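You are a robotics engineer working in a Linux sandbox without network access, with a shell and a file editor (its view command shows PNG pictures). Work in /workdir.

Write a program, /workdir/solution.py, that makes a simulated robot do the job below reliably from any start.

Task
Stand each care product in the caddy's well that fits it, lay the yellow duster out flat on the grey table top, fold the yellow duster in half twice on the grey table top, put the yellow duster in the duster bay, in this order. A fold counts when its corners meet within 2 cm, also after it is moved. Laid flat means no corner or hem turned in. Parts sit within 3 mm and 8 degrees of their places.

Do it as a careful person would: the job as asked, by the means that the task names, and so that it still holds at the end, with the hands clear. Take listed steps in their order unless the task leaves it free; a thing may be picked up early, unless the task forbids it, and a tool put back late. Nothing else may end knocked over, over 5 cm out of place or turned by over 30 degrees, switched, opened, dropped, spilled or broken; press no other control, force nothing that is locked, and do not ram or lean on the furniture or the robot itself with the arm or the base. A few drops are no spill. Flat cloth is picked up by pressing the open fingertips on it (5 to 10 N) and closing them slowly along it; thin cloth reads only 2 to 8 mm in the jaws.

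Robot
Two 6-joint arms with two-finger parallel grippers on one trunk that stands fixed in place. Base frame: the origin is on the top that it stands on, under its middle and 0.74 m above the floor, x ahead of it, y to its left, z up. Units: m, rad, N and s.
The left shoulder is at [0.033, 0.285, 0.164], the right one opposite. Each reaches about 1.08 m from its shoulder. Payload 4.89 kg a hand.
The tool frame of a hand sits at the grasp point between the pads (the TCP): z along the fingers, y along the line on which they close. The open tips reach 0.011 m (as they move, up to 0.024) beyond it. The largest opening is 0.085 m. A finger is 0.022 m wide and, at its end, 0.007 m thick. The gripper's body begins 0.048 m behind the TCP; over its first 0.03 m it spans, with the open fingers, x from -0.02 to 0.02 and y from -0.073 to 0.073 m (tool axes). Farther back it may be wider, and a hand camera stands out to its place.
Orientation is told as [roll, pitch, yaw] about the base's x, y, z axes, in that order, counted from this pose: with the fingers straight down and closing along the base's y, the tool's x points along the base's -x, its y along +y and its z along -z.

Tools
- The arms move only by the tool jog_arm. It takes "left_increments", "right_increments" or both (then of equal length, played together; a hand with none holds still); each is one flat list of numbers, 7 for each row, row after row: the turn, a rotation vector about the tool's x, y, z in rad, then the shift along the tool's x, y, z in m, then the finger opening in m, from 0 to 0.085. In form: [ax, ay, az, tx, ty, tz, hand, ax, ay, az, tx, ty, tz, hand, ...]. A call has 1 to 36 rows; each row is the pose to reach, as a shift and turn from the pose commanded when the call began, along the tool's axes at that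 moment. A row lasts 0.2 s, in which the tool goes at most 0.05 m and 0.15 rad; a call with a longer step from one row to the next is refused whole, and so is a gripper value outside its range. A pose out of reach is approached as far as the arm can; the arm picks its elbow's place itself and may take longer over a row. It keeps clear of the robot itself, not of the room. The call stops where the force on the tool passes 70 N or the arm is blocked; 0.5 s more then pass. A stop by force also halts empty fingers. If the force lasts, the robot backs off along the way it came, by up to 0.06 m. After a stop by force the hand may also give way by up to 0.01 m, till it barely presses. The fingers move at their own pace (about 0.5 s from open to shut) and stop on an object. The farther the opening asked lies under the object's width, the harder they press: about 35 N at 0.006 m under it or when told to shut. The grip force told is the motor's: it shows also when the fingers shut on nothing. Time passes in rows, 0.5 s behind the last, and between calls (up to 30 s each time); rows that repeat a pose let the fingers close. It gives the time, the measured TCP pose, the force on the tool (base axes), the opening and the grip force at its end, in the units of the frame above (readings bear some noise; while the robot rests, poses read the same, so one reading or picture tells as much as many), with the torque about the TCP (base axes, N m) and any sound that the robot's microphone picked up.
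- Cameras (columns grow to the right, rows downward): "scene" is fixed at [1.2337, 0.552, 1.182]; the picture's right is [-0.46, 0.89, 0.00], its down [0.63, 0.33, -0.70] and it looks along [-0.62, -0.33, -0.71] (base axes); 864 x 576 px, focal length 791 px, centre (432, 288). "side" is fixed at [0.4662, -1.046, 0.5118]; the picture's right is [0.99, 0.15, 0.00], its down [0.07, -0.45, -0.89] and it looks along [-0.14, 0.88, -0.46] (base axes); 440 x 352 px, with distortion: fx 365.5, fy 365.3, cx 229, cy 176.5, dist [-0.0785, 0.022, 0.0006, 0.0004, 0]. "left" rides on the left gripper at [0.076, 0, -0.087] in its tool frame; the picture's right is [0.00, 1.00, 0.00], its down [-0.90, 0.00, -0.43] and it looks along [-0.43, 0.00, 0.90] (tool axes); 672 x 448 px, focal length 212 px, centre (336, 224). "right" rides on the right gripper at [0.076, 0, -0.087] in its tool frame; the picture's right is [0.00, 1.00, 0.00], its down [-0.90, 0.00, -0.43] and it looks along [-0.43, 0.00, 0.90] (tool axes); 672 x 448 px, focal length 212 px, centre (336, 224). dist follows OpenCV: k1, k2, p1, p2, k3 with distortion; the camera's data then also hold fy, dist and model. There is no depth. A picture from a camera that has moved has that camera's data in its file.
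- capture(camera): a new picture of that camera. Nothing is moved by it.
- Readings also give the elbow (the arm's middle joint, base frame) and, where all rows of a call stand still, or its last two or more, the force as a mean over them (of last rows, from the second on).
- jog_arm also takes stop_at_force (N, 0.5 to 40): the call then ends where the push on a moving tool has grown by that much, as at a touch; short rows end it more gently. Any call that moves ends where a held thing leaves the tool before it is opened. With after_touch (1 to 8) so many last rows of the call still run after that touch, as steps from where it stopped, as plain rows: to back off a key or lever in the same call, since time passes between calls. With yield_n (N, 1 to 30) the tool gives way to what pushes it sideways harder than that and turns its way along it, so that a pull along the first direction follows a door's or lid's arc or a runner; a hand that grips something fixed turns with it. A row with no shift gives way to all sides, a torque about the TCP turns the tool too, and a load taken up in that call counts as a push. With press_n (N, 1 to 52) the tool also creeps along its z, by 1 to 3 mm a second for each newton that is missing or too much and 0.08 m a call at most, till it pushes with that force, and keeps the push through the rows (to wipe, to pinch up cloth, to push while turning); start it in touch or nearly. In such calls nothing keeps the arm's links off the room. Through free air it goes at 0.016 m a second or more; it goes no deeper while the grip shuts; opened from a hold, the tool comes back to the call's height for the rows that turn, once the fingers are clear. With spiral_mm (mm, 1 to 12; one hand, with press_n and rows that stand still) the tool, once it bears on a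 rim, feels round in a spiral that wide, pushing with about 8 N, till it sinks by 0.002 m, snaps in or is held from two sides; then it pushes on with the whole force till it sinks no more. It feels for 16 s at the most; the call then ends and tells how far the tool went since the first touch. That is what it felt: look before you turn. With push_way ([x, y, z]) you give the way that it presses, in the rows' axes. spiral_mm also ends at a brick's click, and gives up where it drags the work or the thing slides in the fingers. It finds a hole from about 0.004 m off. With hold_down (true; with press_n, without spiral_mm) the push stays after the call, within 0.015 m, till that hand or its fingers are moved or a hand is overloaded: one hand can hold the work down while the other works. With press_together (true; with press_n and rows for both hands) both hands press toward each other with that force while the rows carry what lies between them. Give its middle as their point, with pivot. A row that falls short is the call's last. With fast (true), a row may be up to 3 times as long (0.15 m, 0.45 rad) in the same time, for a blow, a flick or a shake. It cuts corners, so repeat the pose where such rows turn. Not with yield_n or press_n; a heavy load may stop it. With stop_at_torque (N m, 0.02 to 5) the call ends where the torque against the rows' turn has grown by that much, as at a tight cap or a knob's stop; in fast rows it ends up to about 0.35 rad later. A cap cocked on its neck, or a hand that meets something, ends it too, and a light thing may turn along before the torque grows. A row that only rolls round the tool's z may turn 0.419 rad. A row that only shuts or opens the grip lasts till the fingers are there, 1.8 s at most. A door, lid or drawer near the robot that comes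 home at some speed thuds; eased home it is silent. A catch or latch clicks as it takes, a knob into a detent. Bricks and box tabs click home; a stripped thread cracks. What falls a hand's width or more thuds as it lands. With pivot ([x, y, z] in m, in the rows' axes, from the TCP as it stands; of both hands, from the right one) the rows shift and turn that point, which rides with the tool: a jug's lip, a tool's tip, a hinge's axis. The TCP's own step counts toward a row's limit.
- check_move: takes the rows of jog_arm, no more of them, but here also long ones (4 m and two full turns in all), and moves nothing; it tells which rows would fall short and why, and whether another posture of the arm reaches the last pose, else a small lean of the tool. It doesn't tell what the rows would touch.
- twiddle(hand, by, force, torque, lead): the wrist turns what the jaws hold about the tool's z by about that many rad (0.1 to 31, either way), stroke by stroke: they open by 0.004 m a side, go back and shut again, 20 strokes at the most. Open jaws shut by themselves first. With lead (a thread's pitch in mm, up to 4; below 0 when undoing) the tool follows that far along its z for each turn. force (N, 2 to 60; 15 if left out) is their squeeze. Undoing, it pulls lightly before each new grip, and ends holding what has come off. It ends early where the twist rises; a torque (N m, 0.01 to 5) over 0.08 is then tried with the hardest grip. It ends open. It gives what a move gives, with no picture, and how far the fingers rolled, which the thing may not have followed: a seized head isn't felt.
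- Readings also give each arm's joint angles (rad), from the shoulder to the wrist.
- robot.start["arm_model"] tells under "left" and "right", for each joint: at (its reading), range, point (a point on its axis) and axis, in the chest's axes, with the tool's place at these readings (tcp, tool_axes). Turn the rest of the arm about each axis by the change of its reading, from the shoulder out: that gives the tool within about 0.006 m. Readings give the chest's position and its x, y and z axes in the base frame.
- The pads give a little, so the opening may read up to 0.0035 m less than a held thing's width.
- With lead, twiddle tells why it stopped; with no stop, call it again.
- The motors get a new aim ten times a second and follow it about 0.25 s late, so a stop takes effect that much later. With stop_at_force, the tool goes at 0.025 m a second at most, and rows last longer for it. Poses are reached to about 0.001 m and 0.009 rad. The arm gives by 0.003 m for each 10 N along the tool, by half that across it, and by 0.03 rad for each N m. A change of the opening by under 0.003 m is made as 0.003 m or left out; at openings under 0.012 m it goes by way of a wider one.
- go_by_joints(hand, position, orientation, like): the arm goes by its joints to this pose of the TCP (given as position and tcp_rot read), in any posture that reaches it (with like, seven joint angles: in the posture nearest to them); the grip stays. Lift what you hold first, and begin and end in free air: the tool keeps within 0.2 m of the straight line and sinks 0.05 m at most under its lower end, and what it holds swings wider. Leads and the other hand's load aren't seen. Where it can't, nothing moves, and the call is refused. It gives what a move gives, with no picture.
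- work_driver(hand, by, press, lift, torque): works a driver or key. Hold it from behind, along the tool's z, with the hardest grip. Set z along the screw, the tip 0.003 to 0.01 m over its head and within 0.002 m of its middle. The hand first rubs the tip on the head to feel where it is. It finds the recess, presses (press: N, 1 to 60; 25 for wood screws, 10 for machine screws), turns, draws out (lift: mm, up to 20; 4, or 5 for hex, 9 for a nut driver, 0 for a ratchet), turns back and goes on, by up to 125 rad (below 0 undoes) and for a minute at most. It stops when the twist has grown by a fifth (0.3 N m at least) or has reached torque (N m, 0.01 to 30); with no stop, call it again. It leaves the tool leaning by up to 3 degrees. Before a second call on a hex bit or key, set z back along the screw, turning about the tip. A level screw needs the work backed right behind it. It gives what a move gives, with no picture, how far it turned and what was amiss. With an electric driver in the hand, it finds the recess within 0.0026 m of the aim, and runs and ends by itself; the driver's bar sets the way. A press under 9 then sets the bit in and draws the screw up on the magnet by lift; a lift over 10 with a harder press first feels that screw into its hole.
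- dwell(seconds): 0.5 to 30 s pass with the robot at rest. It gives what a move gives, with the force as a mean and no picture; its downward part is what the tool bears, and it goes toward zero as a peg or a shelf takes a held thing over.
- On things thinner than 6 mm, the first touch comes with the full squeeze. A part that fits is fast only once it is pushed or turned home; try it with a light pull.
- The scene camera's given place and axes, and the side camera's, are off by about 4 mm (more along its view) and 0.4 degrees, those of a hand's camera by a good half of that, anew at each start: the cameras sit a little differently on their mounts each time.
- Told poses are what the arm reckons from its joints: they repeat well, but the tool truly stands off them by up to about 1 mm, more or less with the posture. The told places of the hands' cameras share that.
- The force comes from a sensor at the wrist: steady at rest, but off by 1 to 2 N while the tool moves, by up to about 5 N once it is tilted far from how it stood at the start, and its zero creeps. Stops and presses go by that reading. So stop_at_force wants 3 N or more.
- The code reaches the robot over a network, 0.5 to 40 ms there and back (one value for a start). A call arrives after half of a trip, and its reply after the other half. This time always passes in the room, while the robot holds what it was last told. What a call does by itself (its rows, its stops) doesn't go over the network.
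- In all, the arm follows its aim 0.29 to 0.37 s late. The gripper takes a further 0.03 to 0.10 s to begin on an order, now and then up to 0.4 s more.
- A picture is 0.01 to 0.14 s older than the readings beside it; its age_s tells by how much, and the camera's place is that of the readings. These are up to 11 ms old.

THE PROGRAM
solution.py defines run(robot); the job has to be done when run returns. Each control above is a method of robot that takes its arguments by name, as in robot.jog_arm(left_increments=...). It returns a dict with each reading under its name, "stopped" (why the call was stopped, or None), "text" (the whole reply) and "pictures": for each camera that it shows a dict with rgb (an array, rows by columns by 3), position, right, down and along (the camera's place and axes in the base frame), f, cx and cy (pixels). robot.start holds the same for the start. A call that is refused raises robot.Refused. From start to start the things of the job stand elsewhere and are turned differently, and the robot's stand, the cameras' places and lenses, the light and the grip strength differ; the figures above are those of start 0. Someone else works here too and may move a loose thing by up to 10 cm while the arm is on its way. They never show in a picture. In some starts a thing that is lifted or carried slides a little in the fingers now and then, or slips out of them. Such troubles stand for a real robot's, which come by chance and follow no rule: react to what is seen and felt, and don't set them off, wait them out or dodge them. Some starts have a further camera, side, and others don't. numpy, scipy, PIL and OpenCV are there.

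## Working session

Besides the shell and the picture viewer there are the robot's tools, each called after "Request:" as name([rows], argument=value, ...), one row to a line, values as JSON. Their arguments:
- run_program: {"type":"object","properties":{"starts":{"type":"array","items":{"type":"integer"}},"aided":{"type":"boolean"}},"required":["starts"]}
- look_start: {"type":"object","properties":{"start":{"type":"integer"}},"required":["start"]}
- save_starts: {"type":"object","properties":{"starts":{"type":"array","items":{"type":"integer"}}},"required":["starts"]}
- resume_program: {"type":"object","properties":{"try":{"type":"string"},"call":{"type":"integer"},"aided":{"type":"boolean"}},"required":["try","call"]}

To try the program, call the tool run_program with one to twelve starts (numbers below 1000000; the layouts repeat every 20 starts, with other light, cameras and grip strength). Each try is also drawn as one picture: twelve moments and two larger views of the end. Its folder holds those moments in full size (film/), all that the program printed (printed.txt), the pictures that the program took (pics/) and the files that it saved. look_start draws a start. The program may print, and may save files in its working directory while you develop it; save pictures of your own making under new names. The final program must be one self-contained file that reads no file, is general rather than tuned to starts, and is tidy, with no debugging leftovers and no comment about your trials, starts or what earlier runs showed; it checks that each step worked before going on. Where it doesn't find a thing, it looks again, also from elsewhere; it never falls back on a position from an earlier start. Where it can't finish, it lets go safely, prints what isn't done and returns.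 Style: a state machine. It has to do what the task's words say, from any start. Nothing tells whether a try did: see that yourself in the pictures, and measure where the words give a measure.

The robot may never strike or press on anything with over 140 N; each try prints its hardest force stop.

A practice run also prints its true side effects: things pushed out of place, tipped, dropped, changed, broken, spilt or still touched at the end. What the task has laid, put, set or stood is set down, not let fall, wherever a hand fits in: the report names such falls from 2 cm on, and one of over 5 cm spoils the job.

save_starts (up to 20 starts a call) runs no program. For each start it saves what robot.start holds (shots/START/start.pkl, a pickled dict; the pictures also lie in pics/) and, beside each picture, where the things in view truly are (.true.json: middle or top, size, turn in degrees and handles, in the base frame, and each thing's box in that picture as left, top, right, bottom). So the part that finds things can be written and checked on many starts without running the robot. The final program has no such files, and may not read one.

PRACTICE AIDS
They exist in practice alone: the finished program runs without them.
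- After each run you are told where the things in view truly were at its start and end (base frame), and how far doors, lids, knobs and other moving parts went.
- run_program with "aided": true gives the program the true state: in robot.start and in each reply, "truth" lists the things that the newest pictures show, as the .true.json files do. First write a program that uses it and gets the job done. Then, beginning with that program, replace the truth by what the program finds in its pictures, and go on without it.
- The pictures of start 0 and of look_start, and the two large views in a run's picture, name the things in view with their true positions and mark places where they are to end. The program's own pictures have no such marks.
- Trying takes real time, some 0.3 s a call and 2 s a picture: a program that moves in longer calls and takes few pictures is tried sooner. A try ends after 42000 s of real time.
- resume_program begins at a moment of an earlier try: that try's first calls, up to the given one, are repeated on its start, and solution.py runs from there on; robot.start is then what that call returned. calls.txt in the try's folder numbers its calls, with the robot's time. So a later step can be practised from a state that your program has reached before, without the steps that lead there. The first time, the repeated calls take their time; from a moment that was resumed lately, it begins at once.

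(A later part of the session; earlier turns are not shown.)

View /workdir/v/g.png

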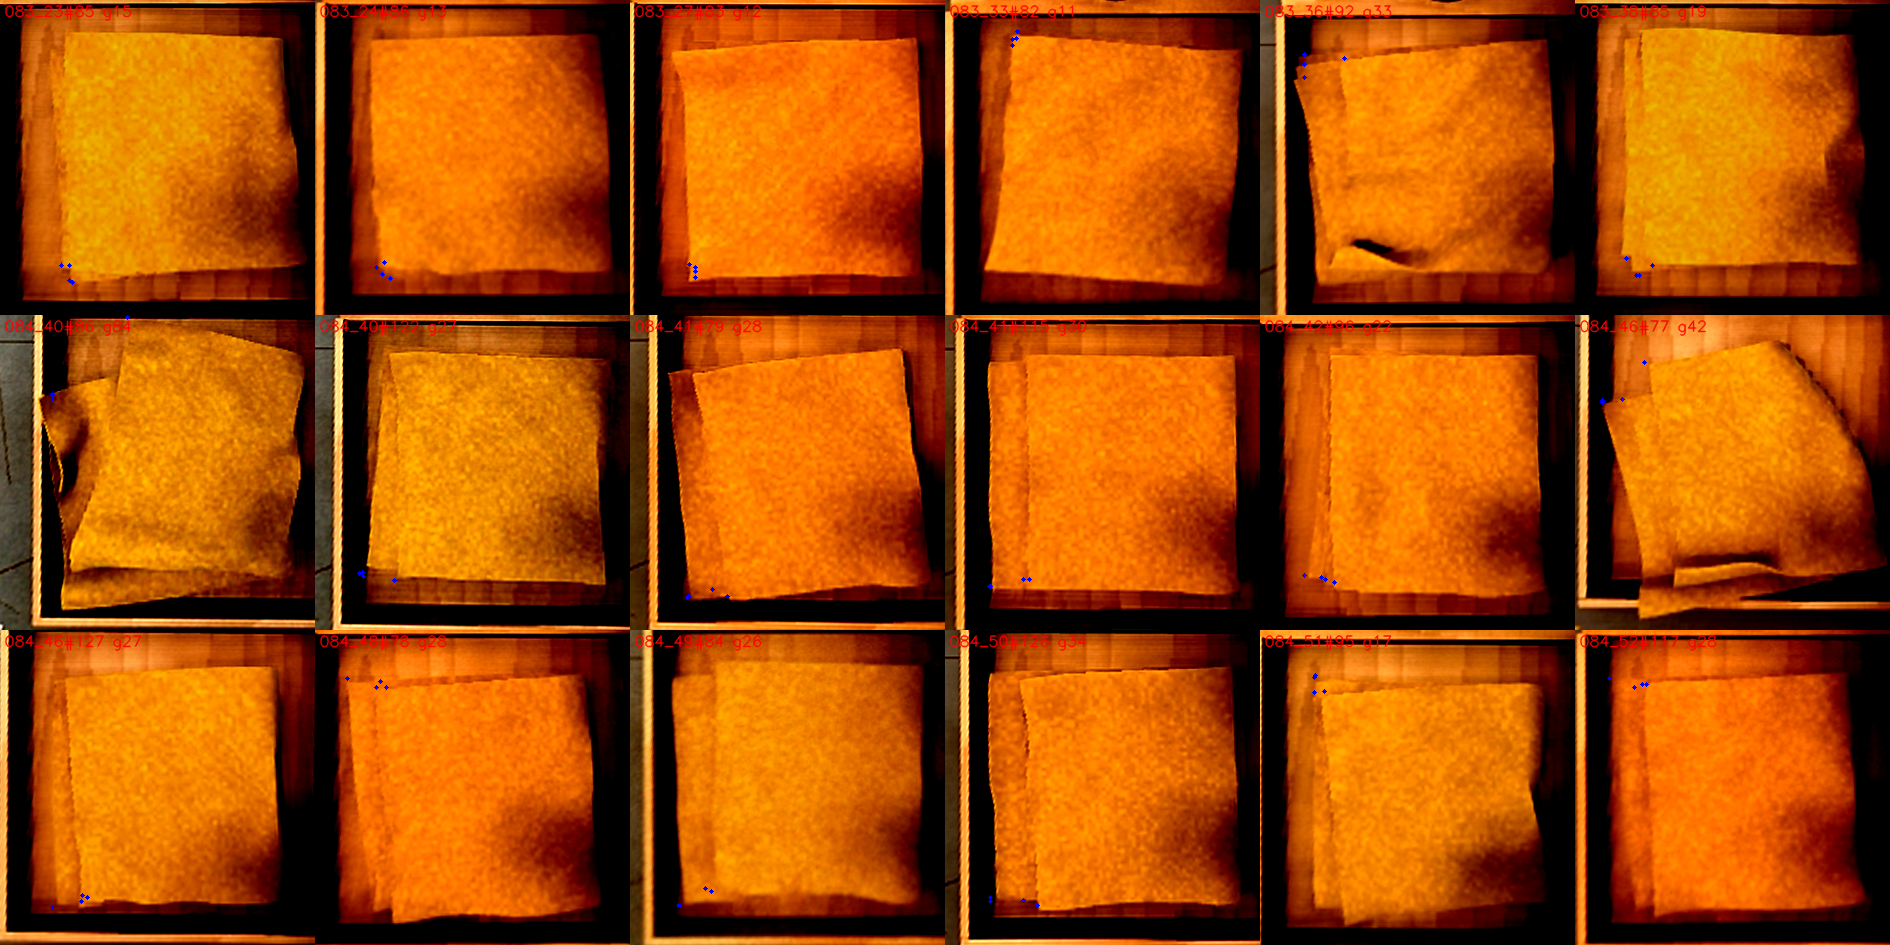

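```bash
cd /workdir; ls; wc -l src/*; cat build.sh; cat src/90_job.py
```

```text
__pycache__
build.sh
caps.py
close.py
corners.py
exp
lint.py
log.txt
looks.py
old
pics
raw.py
runs
seq.py
shots
show.py
solution.py
src
start0
tools.py
v
vt.py
xs.py
xs2.py
zc.py
zf.py
zg.py
zk.py
zl.py
zp.py
zq.py
zs.py
zt.py
    68 src/00_head.py
   162 src/10_arms.py
   233 src/20_things.py
   198 src/30_motion.py
   102 src/40_pictures.py
   128 src/42_fit.py
   121 src/43_products.py
   171 src/44_outline.py
   121 src/50_plan.py
   309 src/55_pinch.py
   158 src/60_scene.py
   310 src/70_stock.py
   416 src/80_duster.py
    80 src/90_job.py
  2577 total
#!/bin/bash
cat src/[0-9]*.py "$@" > solution.py; python3 -m py_compile solution.py
# ---------------------------------------------------------------- the job


class State(Enum):
    SURVEY = auto()
    SEARCH = auto()
    CHOOSE = auto()
    PICK = auto()
    CARRY = auto()
    INSERT = auto()
    SET_DOWN = auto()
    CHECK_WELLS = auto()
    RECOVER_PRODUCT = auto()
    INSPECT = auto()
    HANG = auto()
    OPEN_OUT = auto()
    SPREAD = auto()
    SMOOTH = auto()
    SLIDE = auto()
    FOLD = auto()
    STOW = auto()
    NUDGE = auto()
    RECOVER_DUSTER = auto()
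    FINISH = auto()


class Job:
    """Runs the states; each one checks its own step and names the next."""

    VISITS = {State.SURVEY: 3, State.INSPECT: 70, State.RECOVER_PRODUCT: 25, State.RECOVER_DUSTER: 20}

    def __init__(self, robot):
        self.hands = Hands(robot)
        self.scene = Scene(self.hands)
        products = self.products = ProductSteps(self.hands, self.scene)
        duster = self.duster = DusterSteps(self.hands, self.scene)
        self.product_steps = {
            State.SURVEY: products.survey, State.SEARCH: products.search, State.CHOOSE: products.choose,
            State.PICK: products.pick, State.CARRY: products.carry, State.INSERT: products.insert,
            State.SET_DOWN: products.set_down, State.CHECK_WELLS: products.check_wells,
            State.RECOVER_PRODUCT: products.recover}
        self.duster_steps = {
            State.INSPECT: duster.inspect, State.HANG: duster.hang, State.OPEN_OUT: duster.open_out,
            State.SPREAD: duster.spread, State.SMOOTH: duster.smooth, State.SLIDE: duster.slide,
            State.FOLD: duster.fold, State.STOW: duster.stow, State.NUDGE: duster.nudge,
            State.RECOVER_DUSTER: duster.recover}

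    def step(self, state):
        try:
            return {**self.product_steps, **self.duster_steps}[state]()
        except Trouble as trouble:
            print(f"{state.name.lower()}: {trouble}")
            return State.RECOVER_PRODUCT if state in self.product_steps else State.RECOVER_DUSTER

    def run(self):
        state, visits = State.SURVEY, Counter()
        while state is not State.FINISH and visits[state] < self.VISITS.get(state, 80):
            visits[state] += 1
            state = self.step(state)
        self.finish()

    def finish(self):
        """Leave the hands empty and clear, and say what is not done."""
        hands, scene = self.hands, self.scene
        try:
            if self.products.grip:
                self.products.release_crooked(self.products.transfer.hand)
                hands.load = dict.fromkeys(HANDS)
            self.duster.recover()
            hands.arrange({}, scene.things())
        except Trouble as trouble:
            print(f"finish: {trouble}")
        undone = [f"the {kind.name} is not in its well" for kind in KINDS if kind not in scene.seated]
        if not self.duster.stowed:
            undone.append("the duster is not " + ("in its bay" if self.duster.folds == 2 else "folded and in its bay"))
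        print("Not done: " + "; ".join(undone) if undone else "Done.")


def run(robot):
    Job(robot).run()
```

```bash
cd /workdir; cat src/80_duster.py
```

```text
# ---------------------------------------------------------------- the steps for the duster

CLOTH_IN_JAWS = (0.0011, 0.02)
WIDE_SWEEP, STROKE_FORCE, TOP_LAYER_FORCE = 0.06, 6.0, 5.0
VIEW_DISTANCES = (0.48, 0.40, 0.32)


def corner_likeness(corner):
    return min(corner.lengths.min(), 0.06) + 0.2 * min(corner.lengths.max(), 0.12) - 0.15 * abs(corner.angle - math.pi / 2)


def hem_flaws(outline, a, b, heading):
    """How little the line from one corner to another looks like a whole hem with the cloth on its left.

    Corners that trailed behind when the cloth was laid towards `heading` are the likeliest true ones.
    """
    span, aside = norm(b.place - a.place), (outline.points - a.place) @ across(unit(b.place - a.place))
    if not 0.18 < span < 0.40 or aside.max() < -aside.min():
        return np.inf
    ahead = outline.points @ heading
    less, more = sorted((ahead.max() - corner.place @ heading) / max(np.ptp(ahead), 0.01) for corner in (a, b))
    return (max(span - SIDE - 0.01, 0) / 0.005 + max(SIDE - span, 0) / 0.1 - aside.min() / 0.07
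            + 0.85 * sum(abs(corner.angle - math.pi / 2) for corner in (a, b)) - 2 * more - 0.65 * less)


class DusterSteps:
    """The states that lay the duster flat, fold it and stow it."""

    def __init__(self, hands, scene):
        self.hands, self.scene, self.map = hands, scene, TableMap()
        self.outline = self.expected = self.plan = None
        self.heading, self.crease = np.zeros(2), np.zeros(2)
        self.folds, self.stowed = None, False
        self.moves, self.lengths = [], np.zeros(2)

    @property
    def space(self):
        """The workspace; after a miss, the fingers pass closer to the table's edge."""
        misses = min(self.moves.count(State.RECOVER_DUSTER), 2)
        return Workspace(self.scene.table, self.scene.caddy, EDGE_GAP - 0.0015 * misses)

    @property
    def pinch(self):
        """The first pinch of the plan in hand."""
        return next(iter(self.plan.values()))[0]

    def find(self):
        """Look down on the duster until all of it is in view."""
        scene = self.scene
        places = [self.space.middle if self.expected is None else self.expected]
        places += [np.array(point) for point in ((0.36, -0.2), (0.36, 0.15), (0.40, 0.42), (0.36, -0.45))]
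        distance, best = VIEW_DISTANCES[self.folds or 0], None
        for _ in range(6):
            place = places.pop(0)
            picture = scene.look_at(at_height(np.maximum(place, (0.3, -0.45)), 0.0), distance)
            outline, distance = self.map.outline(picture, scene.caddy), VIEW_DISTANCES[0]
            if outline and outline.cut < 0.01 and norm(outline.middle - place) < 0.1:
                return outline
            if outline and best is None:
                places.insert(0, outline.middle)
            elif outline or not places:
                return outline or best
            best = outline or best
        return best

    def inspect(self):
        """See how the duster lies, and choose what to do with it next."""
        self.hands.choose_parking(self.scene.things())
        outline = self.outline = self.find()
        if outline is None and self.moves[-3:] == [State.RECOVER_DUSTER] * 3:
            return State.FINISH
        if outline is None:
            raise Trouble("the duster was not found")
        self.expected = outline.middle
        if self.folds is None:
            if not self.lies_flat(outline):
                return self.next_to_unfold(outline)
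            self.begin_stage(0)
        elif len(self.moves) > 4 or not self.folded_well(outline):
            print("The duster does not lie true, so it is opened again.")
            self.begin_stage(None)
            return State.HANG
        self.stowed = self.folds == 2 and self.in_bay(outline.points)
        if self.stowed:
            return State.FINISH
        if self.folds == 2 and self.in_bay(outline.middle):
            return State.NUDGE
        if not self.stands_out():
            return State.SLIDE
        return State.STOW if self.folds == 2 else State.FOLD

    def begin_stage(self, folds):
        """Go on with the duster crumpled (None), flat (0) or folded so many times."""
        self.folds, self.moves, self.lengths = folds, [], np.zeros(2)

    def lies_flat(self, outline):
        return (self.moves[-1:] == [State.SMOOTH] and outline.sides.min() > SIDE - 0.001 and outline.dent < 0.01
                and outline.area > 1.015 * SIDE ** 2 and self.scene.caddy.footprint(outline.points).min() > 0.005)

    def folded_well(self, outline):
        """Whether the outline is that of the whole, a half or a quarter whose corners meet."""
        off = np.sort(outline.sides) - SIDE / 2 * np.array([[2, 2, 2, 2], [1, 1, 2, 2], [1, 1, 1, 1]][self.folds])
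        return -0.025 < off.min() and off.max() < 0.018 and outline.dent < 0.016

    def sides_to_take(self):
        """The sides by which the duster may be taken next, as their ends and the direction into the cloth."""
        ways = [self.crease] if self.folds == 2 else across(np.outer((1, -1), self.crease))
        sides = [self.tips_towards(way)[:2] for way in ([AHEAD] if self.lengths.any() or not self.folds else ways)]
        return [(ends, across(unit(ends[1] - ends[0]))) for ends in sides]

    def tips_towards(self, way):
        """The corners from the side that faces this way on; an end that droops is told as if it lay flat."""
        tips = self.outline.tips_towards(way)
        along = tips[:2] - tips[:1:-1]
        tips[:2] += unit(along) * np.maximum(self.lengths - norm(along), 0)[:, None]
        return tips

    def measure_ends(self, way):
        """The corners from the side that faces this way on; keeps the cloth's lengths behind that side."""
        tips = self.tips_towards(way)
        self.lengths = norm(tips[:2] - tips[:1:-1])
        return tips

    def stands_out(self):
        """Whether a side to be taken lies far enough over the table's edge for a finger to get under it."""
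        wanted = self.scene.table[1, 0] + OVERHANG
        return any(np.abs(ends[:, 0] - wanted).max() < 0.014 and abs(ends[:, 0].mean() - wanted) < 0.008
                   for ends, _ in self.sides_to_take())

    def in_bay(self, points):
        local = (points - self.space.bay) @ self.scene.caddy.axes[:2, :2]
        return bool((np.abs(local) < np.add(BAY_HALF, 0.001)).all())

    def next_to_unfold(self, outline):
        """Hang the duster by a corner, open it by both ends, then spread and smooth it until that leads no further."""
        share = outline.area / SIDE ** 2
        since = list(itertools.takewhile(lambda state: state is not State.HANG, reversed(self.moves)))
        if self.moves and not since and np.ptp(outline.points @ self.heading) > 0.3:
            return State.OPEN_OUT
        if share > 0.86 and self.heading.any() and State.SPREAD in since[:2]:
            return State.SMOOTH
        patience = 0 if share < 0.3 else 2 if share < 0.6 else 4 if share < 0.85 else 8
        flaws = min((flaws for flaws, _, _ in self.hems()), default=np.inf)
        fit = flaws < (2.0 if self.heading.any() and since else 0.5)
        return State.SPREAD if fit and since.count(State.SPREAD) < patience else State.HANG

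    def hems(self):
        """The pairs of corners that may be the ends of a hem, as (flaws, first, second), the likeliest first."""
        pairs = [(hem_flaws(self.outline, a, b, self.heading), a, b)
                 for a, b in itertools.permutations(self.outline.corners, 2)]
        return sorted((pair for pair in pairs if np.isfinite(pair[0])), key=lambda pair: pair[0])

    def hang(self):
        """Lift the duster by one corner and lay it out lengthwise, which brings out the opposite corner."""
        corners = sorted(self.outline.corners, key=lambda corner: -corner_likeness(corner))
        doubled = self.moves[-1:] == [State.SPREAD]
        pinches = [Pinch.of_tip(corner) if doubled and corner_likeness(corner) > 0.03
                   else Pinch.of_hem(corner.place, corner.inward, WIDE_SWEEP) for corner in corners]
        pinches += [Pinch.of_hem(point, self.outline.inward(point), WIDE_SWEEP) for point in self.outline.points[::60]]
        if self.outline.area < 0.3 * SIDE ** 2:
            pinches = [replace(pinch, force=TOP_LAYER_FORCE) for pinch in pinches]
        tries = self.moves.count(State.HANG)
        skipped = int(tries > 2 and tries % 2 == 1)
        return self.unfold(State.HANG, [(cost + 3 * rank, ways) for rank, pinch in enumerate(pinches[skipped:])
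                                        for cost, ways in self.space.hangs(pinch)])

    def open_out(self):
        """Lift the drawn-out duster by both its ends and lay it out sideways, which brings out a third corner."""
        outline = self.outline
        first = outline.points[np.argmax(outline.points @ self.heading)]
        second = outline.points[np.argmax(norm(outline.points - first))]
        axis, options = unit(second - first), []
        for twists in itertools.product((0.0, -0.45, 0.45), (0.0, -0.45, 0.45)):
            pinches = [Pinch.of_hem(point, turned(unit(outline.inward(point) + way * axis), twist), WIDE_SWEEP)
                       for point, way, twist in zip((first, second), (1, -1), twists)]
            ways = self.space.spreads(pinches, (across(axis), -across(axis)), math.sqrt(2) * SIDE, slack=True)
            options += [(cost + 4 * np.abs(twists).sum(), led) for cost, led in ways]
        return self.unfold(State.OPEN_OUT, options)

    def corner_pinch(self, corner, along, body):
        """Pinch square to the hem beside a corner, or straight into the corner if there is no cloth for that."""
        line = corner.place + INSET * along + np.arange(-0.01, 0.04, 0.001)[:, None] * body
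        pinch = Pinch.of_hem(line[np.argmax(self.outline.distance(line) < 0)], body)
        if corner.angle < 1.2 or self.outline.distance(np.linspace(line[-1], pinch.place, 3)).max() > -0.008:
            return Pinch.of_hem(corner.place, self.outline.inward(corner.place))
        return pinch

    def spread(self):
        """Lift the duster by both ends of a hem and lay it out."""
        options, rumpled = [], self.outline.area < 0.9 * SIDE ** 2
        for flaws, a, b in self.hems()[:4]:
            along = unit(b.place - a.place)
            body = across(along)
            pinches = [self.corner_pinch(a, along, body), self.corner_pinch(b, -along, body)]
            slack = rumpled or norm(b.place - a.place) < SIDE - 0.01
            ways = self.space.spreads(pinches, [body], SIDE + 0.06 * rumpled, slack)
            options += [(cost + 3 * flaws, led) for cost, led in ways]
        return self.unfold(State.SPREAD, options)

    def unfold(self, move, options):
        self.moves.append(move)
        self.take(options, LIFTED)
        self.lay(LIFTED, self.draw_taut())
        self.heading = unit(self.pinch.way[-1, :2] - self.pinch.way[-2, :2])
        self.expected = self.release_hem() - 0.11 * self.heading
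        return State.INSPECT

    def smooth(self):
        """Press on both ends of a hem and draw it outward: first the hem that was held, then the opposite one."""
        outline, wanted = self.outline, self.heading * (-1 if self.moves[-1] is State.SMOOTH else 1)
        self.moves.append(State.SMOOTH)
        ends, body = outline.side_towards(wanted)
        inner = ends + 0.01 * np.outer((1, -1), unit(ends[1] - ends[0]))
        lines = inner[:, None] + np.arange(-0.02, 0.1, 0.001)[:, None] * body
        points = np.array([line[np.argmax(outline.distance(line) < -0.003)] + 0.001 * body for line in lines])
        lacking = SIDE + 0.007 - np.ptp(outline.frame @ body) + ((points - ends) @ body).max()
        apart = np.clip(outline.distance(ends) * 1.5, 0.008, 0.03)
        self.approach(list(self.space.smoothings(points, -body, np.clip(1.5 * lacking + 0.02, 0.03, 0.07), apart)))
        self.hands.go({hand: moved(poses[1], 0.003 * UP) for hand, (_, poses) in self.plan.items()})
        shares = np.clip(np.arange(-2, 7) / 6, 0, 1)[:, None]
        self.press({hand: self.hands.aim[hand] + shares * (poses[3] - poses[2])
                    for hand, (_, poses) in self.plan.items()})
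        self.expected = self.withdraw() + SIDE / 2 * body
        return State.INSPECT

    def slide(self):
        """Press on the duster and slide it until the side to be taken next stands out over the table's edge."""
        self.push([self.space.slides(*side, self.folds) for side in self.sides_to_take()], 0.0)
        if not self.folds and not self.lengths.any():
            self.scene.measure_front()
        turn = self.pinch.way[-1, 3]
        self.measure_ends(turned(AHEAD, -turn))
        self.crease = turned(self.crease, turn)
        self.moves.append(State.SLIDE)
        self.expected = self.withdraw() - (0.12, 0.0, 0.04)[self.folds] * AHEAD
        return State.INSPECT

    def nudge(self):
        """Slide the duster off the bay's wall to the middle of the bay."""
        self.moves.append(State.NUDGE)
        self.push([self.space.nudge(self.outline.middle)], BAY_FLOOR)
        self.withdraw()
        self.expected = self.space.bay
        return State.INSPECT

    def push(self, options, floor):
        """Press open fingertips on the duster for the best of these options, and take it along their way."""
        hands, height = self.hands, floor + 0.004 + 0.002 * self.folds + tip_length(SLIDE_SPAN) - TIP
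        self.approach(options)
        hands.go({hand: moved(poses[1], height * UP) for hand, (_, poses) in self.plan.items()}, 0.02)
        paths = {hand: hands.aim[hand] + poses[[2, 2, 2, *range(2, len(poses))]] - poses[2]
                 for hand, (_, poses) in self.plan.items()}
        self.press(hands.rows_through(paths, 0.01))

    def fold(self):
        """Take the side that stands out over the table's edge and lay it on the opposite side."""
        tips = self.measure_ends(AHEAD)
        self.take(list(self.space.fold_overs(tips[:2], tips[:1:-1], self.lengths, self.folds)), ARCHED)
        self.lay(ARCHED, self.aim_fold(tips))
        self.crease = self.pinch.outward
        self.expected = self.release_end() + 0.1 * self.crease
        self.begin_stage(self.folds + 1)
        return State.INSPECT

    def aim_fold(self, tips):
        """Look where the far corners lie now; gives each hand's shift that lays the held corners on them."""
        corners = tips[:1:-1].copy()
        for side, hand in enumerate(self.plan):
            outline = self.map.outline(self.scene.see(hand), self.scene.caddy, learn=False)
            corners[side] = outline.tip(tips, 3 - side) if outline else corners[side]
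        holds, planned = np.swapaxes([(pinch.place, pinch.way[-1, :2]) for pinch, _ in self.plan.values()], 0, 1)
        shifts = landings(holds, corners, self.lengths) - planned
        line = unit(planned[1] - planned[0])
        weights = 0.5 + 0.5 * self.folds * (line @ self.crease) * np.array([1, -1])
        shifts += np.outer(weights @ shifts @ line - shifts @ line, line)
        return dict(zip(self.plan, np.clip(shifts, (-0.012, -0.02), (0.035, 0.02))))

    def stow(self):
        """Draw the duster into the bay by the middle of its second fold."""
        (ends, inward), = self.sides_to_take()
        self.take(list(self.space.stows(ends.mean(0), inward)), LIFTED)
        self.lengths = np.zeros(2)
        self.lay(LIFTED, {})
        self.crease = self.scene.caddy.axes[:2, 1]
        self.expected = self.release_fold() - 0.03 * self.crease
        return State.INSPECT

    def approach(self, options):
        """Bring the hands over the duster for the best of these options, and see that it still lies there."""
        hands, things = self.hands, self.scene.things()
        plan = best_plan(hands, options, things)
        if not plan:
            raise Trouble("the duster cannot be reached")
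        hands.arrange({hand: poses[0] for hand, (_, poses) in plan.items()}, things,
                      {hand: pinch.opening for hand, (pinch, _) in plan.items()})
        hand, (pinch, _) = next(iter(plan.items()))
        if self.changed(self.scene.see(hand), pinch.place) > (0.4 if State.RECOVER_DUSTER in self.moves[-2:] else 0.2):
            raise Trouble("the duster has been moved")
        self.plan = plan

    def take(self, options, lifted):
        """Pinch up the duster for the best of these options, and lift it along the first part of the way."""
        self.approach(options)
        self.sweep()
        self.check_hold("the duster was not pinched")
        self.hands.go({hand: poses[3:lifted] for hand, (_, poses) in self.plan.items()}, 0.04)
        self.check_hold("the duster has slipped")

    def draw_taut(self):
        """Part the hands as far as planned or until the cloth is taut; gives each hand's shift from the plan."""
        hands, plan = self.hands, self.plan
        if len(plan) == 2:
            now, then = (plan["left"][1][index, :3] - plan["right"][1][index, :3] for index in (LIFTED - 1, LIFTED))
            half = np.array([1, -1])[:, None] * (then - now) / 2
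            goals = {hand: moved(hands.aim[hand], shift) for hand, shift in zip(HANDS, half)}
            if norm(then - now) > 0.002 and hands.move(goals, 0.003, stop_at_force=4):
                return {hand: (hands.aim[hand] - goals[hand])[:3] - 0.003 * unit(shift)
                        for hand, shift in zip(HANDS, half)}
        return {}

    def lay(self, lifted, shifts):
        """Take the duster along the rest of the way, with each hand shifted as told."""
        self.hands.go({hand: moved(poses[lifted:], shifts.get(hand, (0, 0)))
                       for hand, (_, poses) in self.plan.items()}, 0.028)
        self.check_hold("the duster has slipped")

    def check_hold(self, complaint):
        if not all(map(self.holds, self.plan)):
            raise Trouble(complaint)

    def changed(self, picture, place):
        """The share of the table around a place where the cloth no longer lies as its outline says."""
        points = place + spread_out(*2 * [np.arange(-0.09, 0.091, 0.01)])[:, :2]
        yellow, seen = self.map.yellow(picture, self.scene.caddy, points)
        outside = self.outline.distance(points)
        clear = seen & (np.abs(outside) > 0.008 + 0.006 * (self.folds or 0)) & (points[:, 0] < self.scene.table[1, 0] - 0.005)
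        return (yellow != (outside < 0))[clear].sum() / max(clear.sum(), 1)

    def holds(self, hand):
        return CLOTH_IN_JAWS[0] < self.hands.width(hand) < CLOTH_IN_JAWS[1]

    def press(self, rows, openings=None, force=None):
        """Play rows with the fingertips pressing down, if both hands can push that way, else along the fingers."""
        ways = np.array([-UP @ tool_axes(poses[0]) for poses in rows.values()])
        options = {"push_way": ways[0].tolist()} if ways[0, 2] < 0.999 and np.ptp(ways, axis=0).max() < 0.05 else {}
        stopped = self.hands.play(rows, openings, press_n=force or self.pinch.force, **options)
        if stopped:
            raise Trouble(stopped)

    def sweep(self):
        """Close the fingers slowly: on the table with their tips pressing down, beyond its edge freely."""
        rows, openings = {}, {}
        for hand, (pinch, poses) in self.plan.items():
            rows[hand], openings[hand] = pinch.sweep(poses)
        self.hands.go({hand: rows[hand][0] for hand in rows}, 0.03)
        for hand in rows:
            self.hands.follow(hand, 0.003)
        if not isinstance(self.pinch, EdgeGrip):
            self.press(rows, openings)
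        elif stopped := self.hands.play(rows, openings):
            raise Trouble(stopped)

    def release_hem(self):
        """Tuck the held hem's flap forward, and stroke the gathered cloth out flat as the fingers open."""
        hands, outward = self.hands, {hand: pinch.outward for hand, (pinch, _) in self.plan.items()}
        hands.go({hand: moved(hands.aim[hand], (*-0.016 * outward[hand], -0.013)) for hand in outward}, 0.01)
        shares, common = np.array([0, 0, 0.25, 0.5, 0.75, 1]), np.mean(list(outward.values()), 0)
        self.press({hand: [moved(hands.aim[hand], share * (0.016 * way + 0.006 * common)) for share in shares]
                    for hand, way in outward.items()}, force=STROKE_FORCE)
        rows, openings = {}, {}
        for hand, way in outward.items():
            openings[hand] = np.clip(np.arange(-1, 11) / 8, 0, 1) * (self.plan[hand][0].opening + 0.002)
            rows[hand] = [moved(hands.aim[hand], (*opening / 2 * way, tip_length(opening) - TIP))
                          for opening in openings[hand]]
        self.press(rows, openings, STROKE_FORCE)
        return self.withdraw()

    def release_fold(self):
        hands = self.hands
        openings = (0.01, 0.015, 0.02, 0.02)
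        hands.play({hand: [hands.aim[hand]] * len(openings) for hand in self.plan}, dict.fromkeys(self.plan, openings))
        return self.withdraw()

    def release_end(self):
        """Open, and move on so that the rear fingers tip the cloth's end over."""
        hands, shifts = self.hands, np.outer((0, 0, 0, 0.01, 0.02, 0.03), -self.crease)
        hands.play({hand: [moved(hands.aim[hand], shift) for shift in shifts] for hand in self.plan},
                   dict.fromkeys(self.plan, LET_GO))
        return self.withdraw()

    def withdraw(self):
        """Draw the open hands back along their fingers; gives the point between them."""
        hands, aims = self.hands, {hand: self.hands.aim[hand] for hand in self.plan}
        self.plan = None
        goals = {hand: backed(aim, 0.08) for hand, aim in aims.items()}
        if hands.move(goals, 0.03):
            hands.go(goals, 0.03)
        return np.mean(list(aims.values()), 0)[:2]

    def recover(self):
        """After trouble: take cloth that still hangs in a hand to the end of its way, let go and rise."""
        hands = self.hands
        if self.plan:
            for hand, (_, poses) in self.plan.items():
                if self.holds(hand) and hands.aim[hand][2] > TIP + 0.02:
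                    passed = 3 + np.argmin(norm(poses[3:-1, :3] - hands.aim[hand][:3]))
                    hands.move({hand: poses[passed + 1:] for hand, (_, poses) in self.plan.items()}, 0.03)
                    break
            hands.grip({hand: pinch.opening for hand, (pinch, _) in self.plan.items()})
            self.heading = np.zeros(2)
        self.plan = None
        self.moves.append(State.RECOVER_DUSTER)
        hands.rise(0.14)
        return State.INSPECT
```

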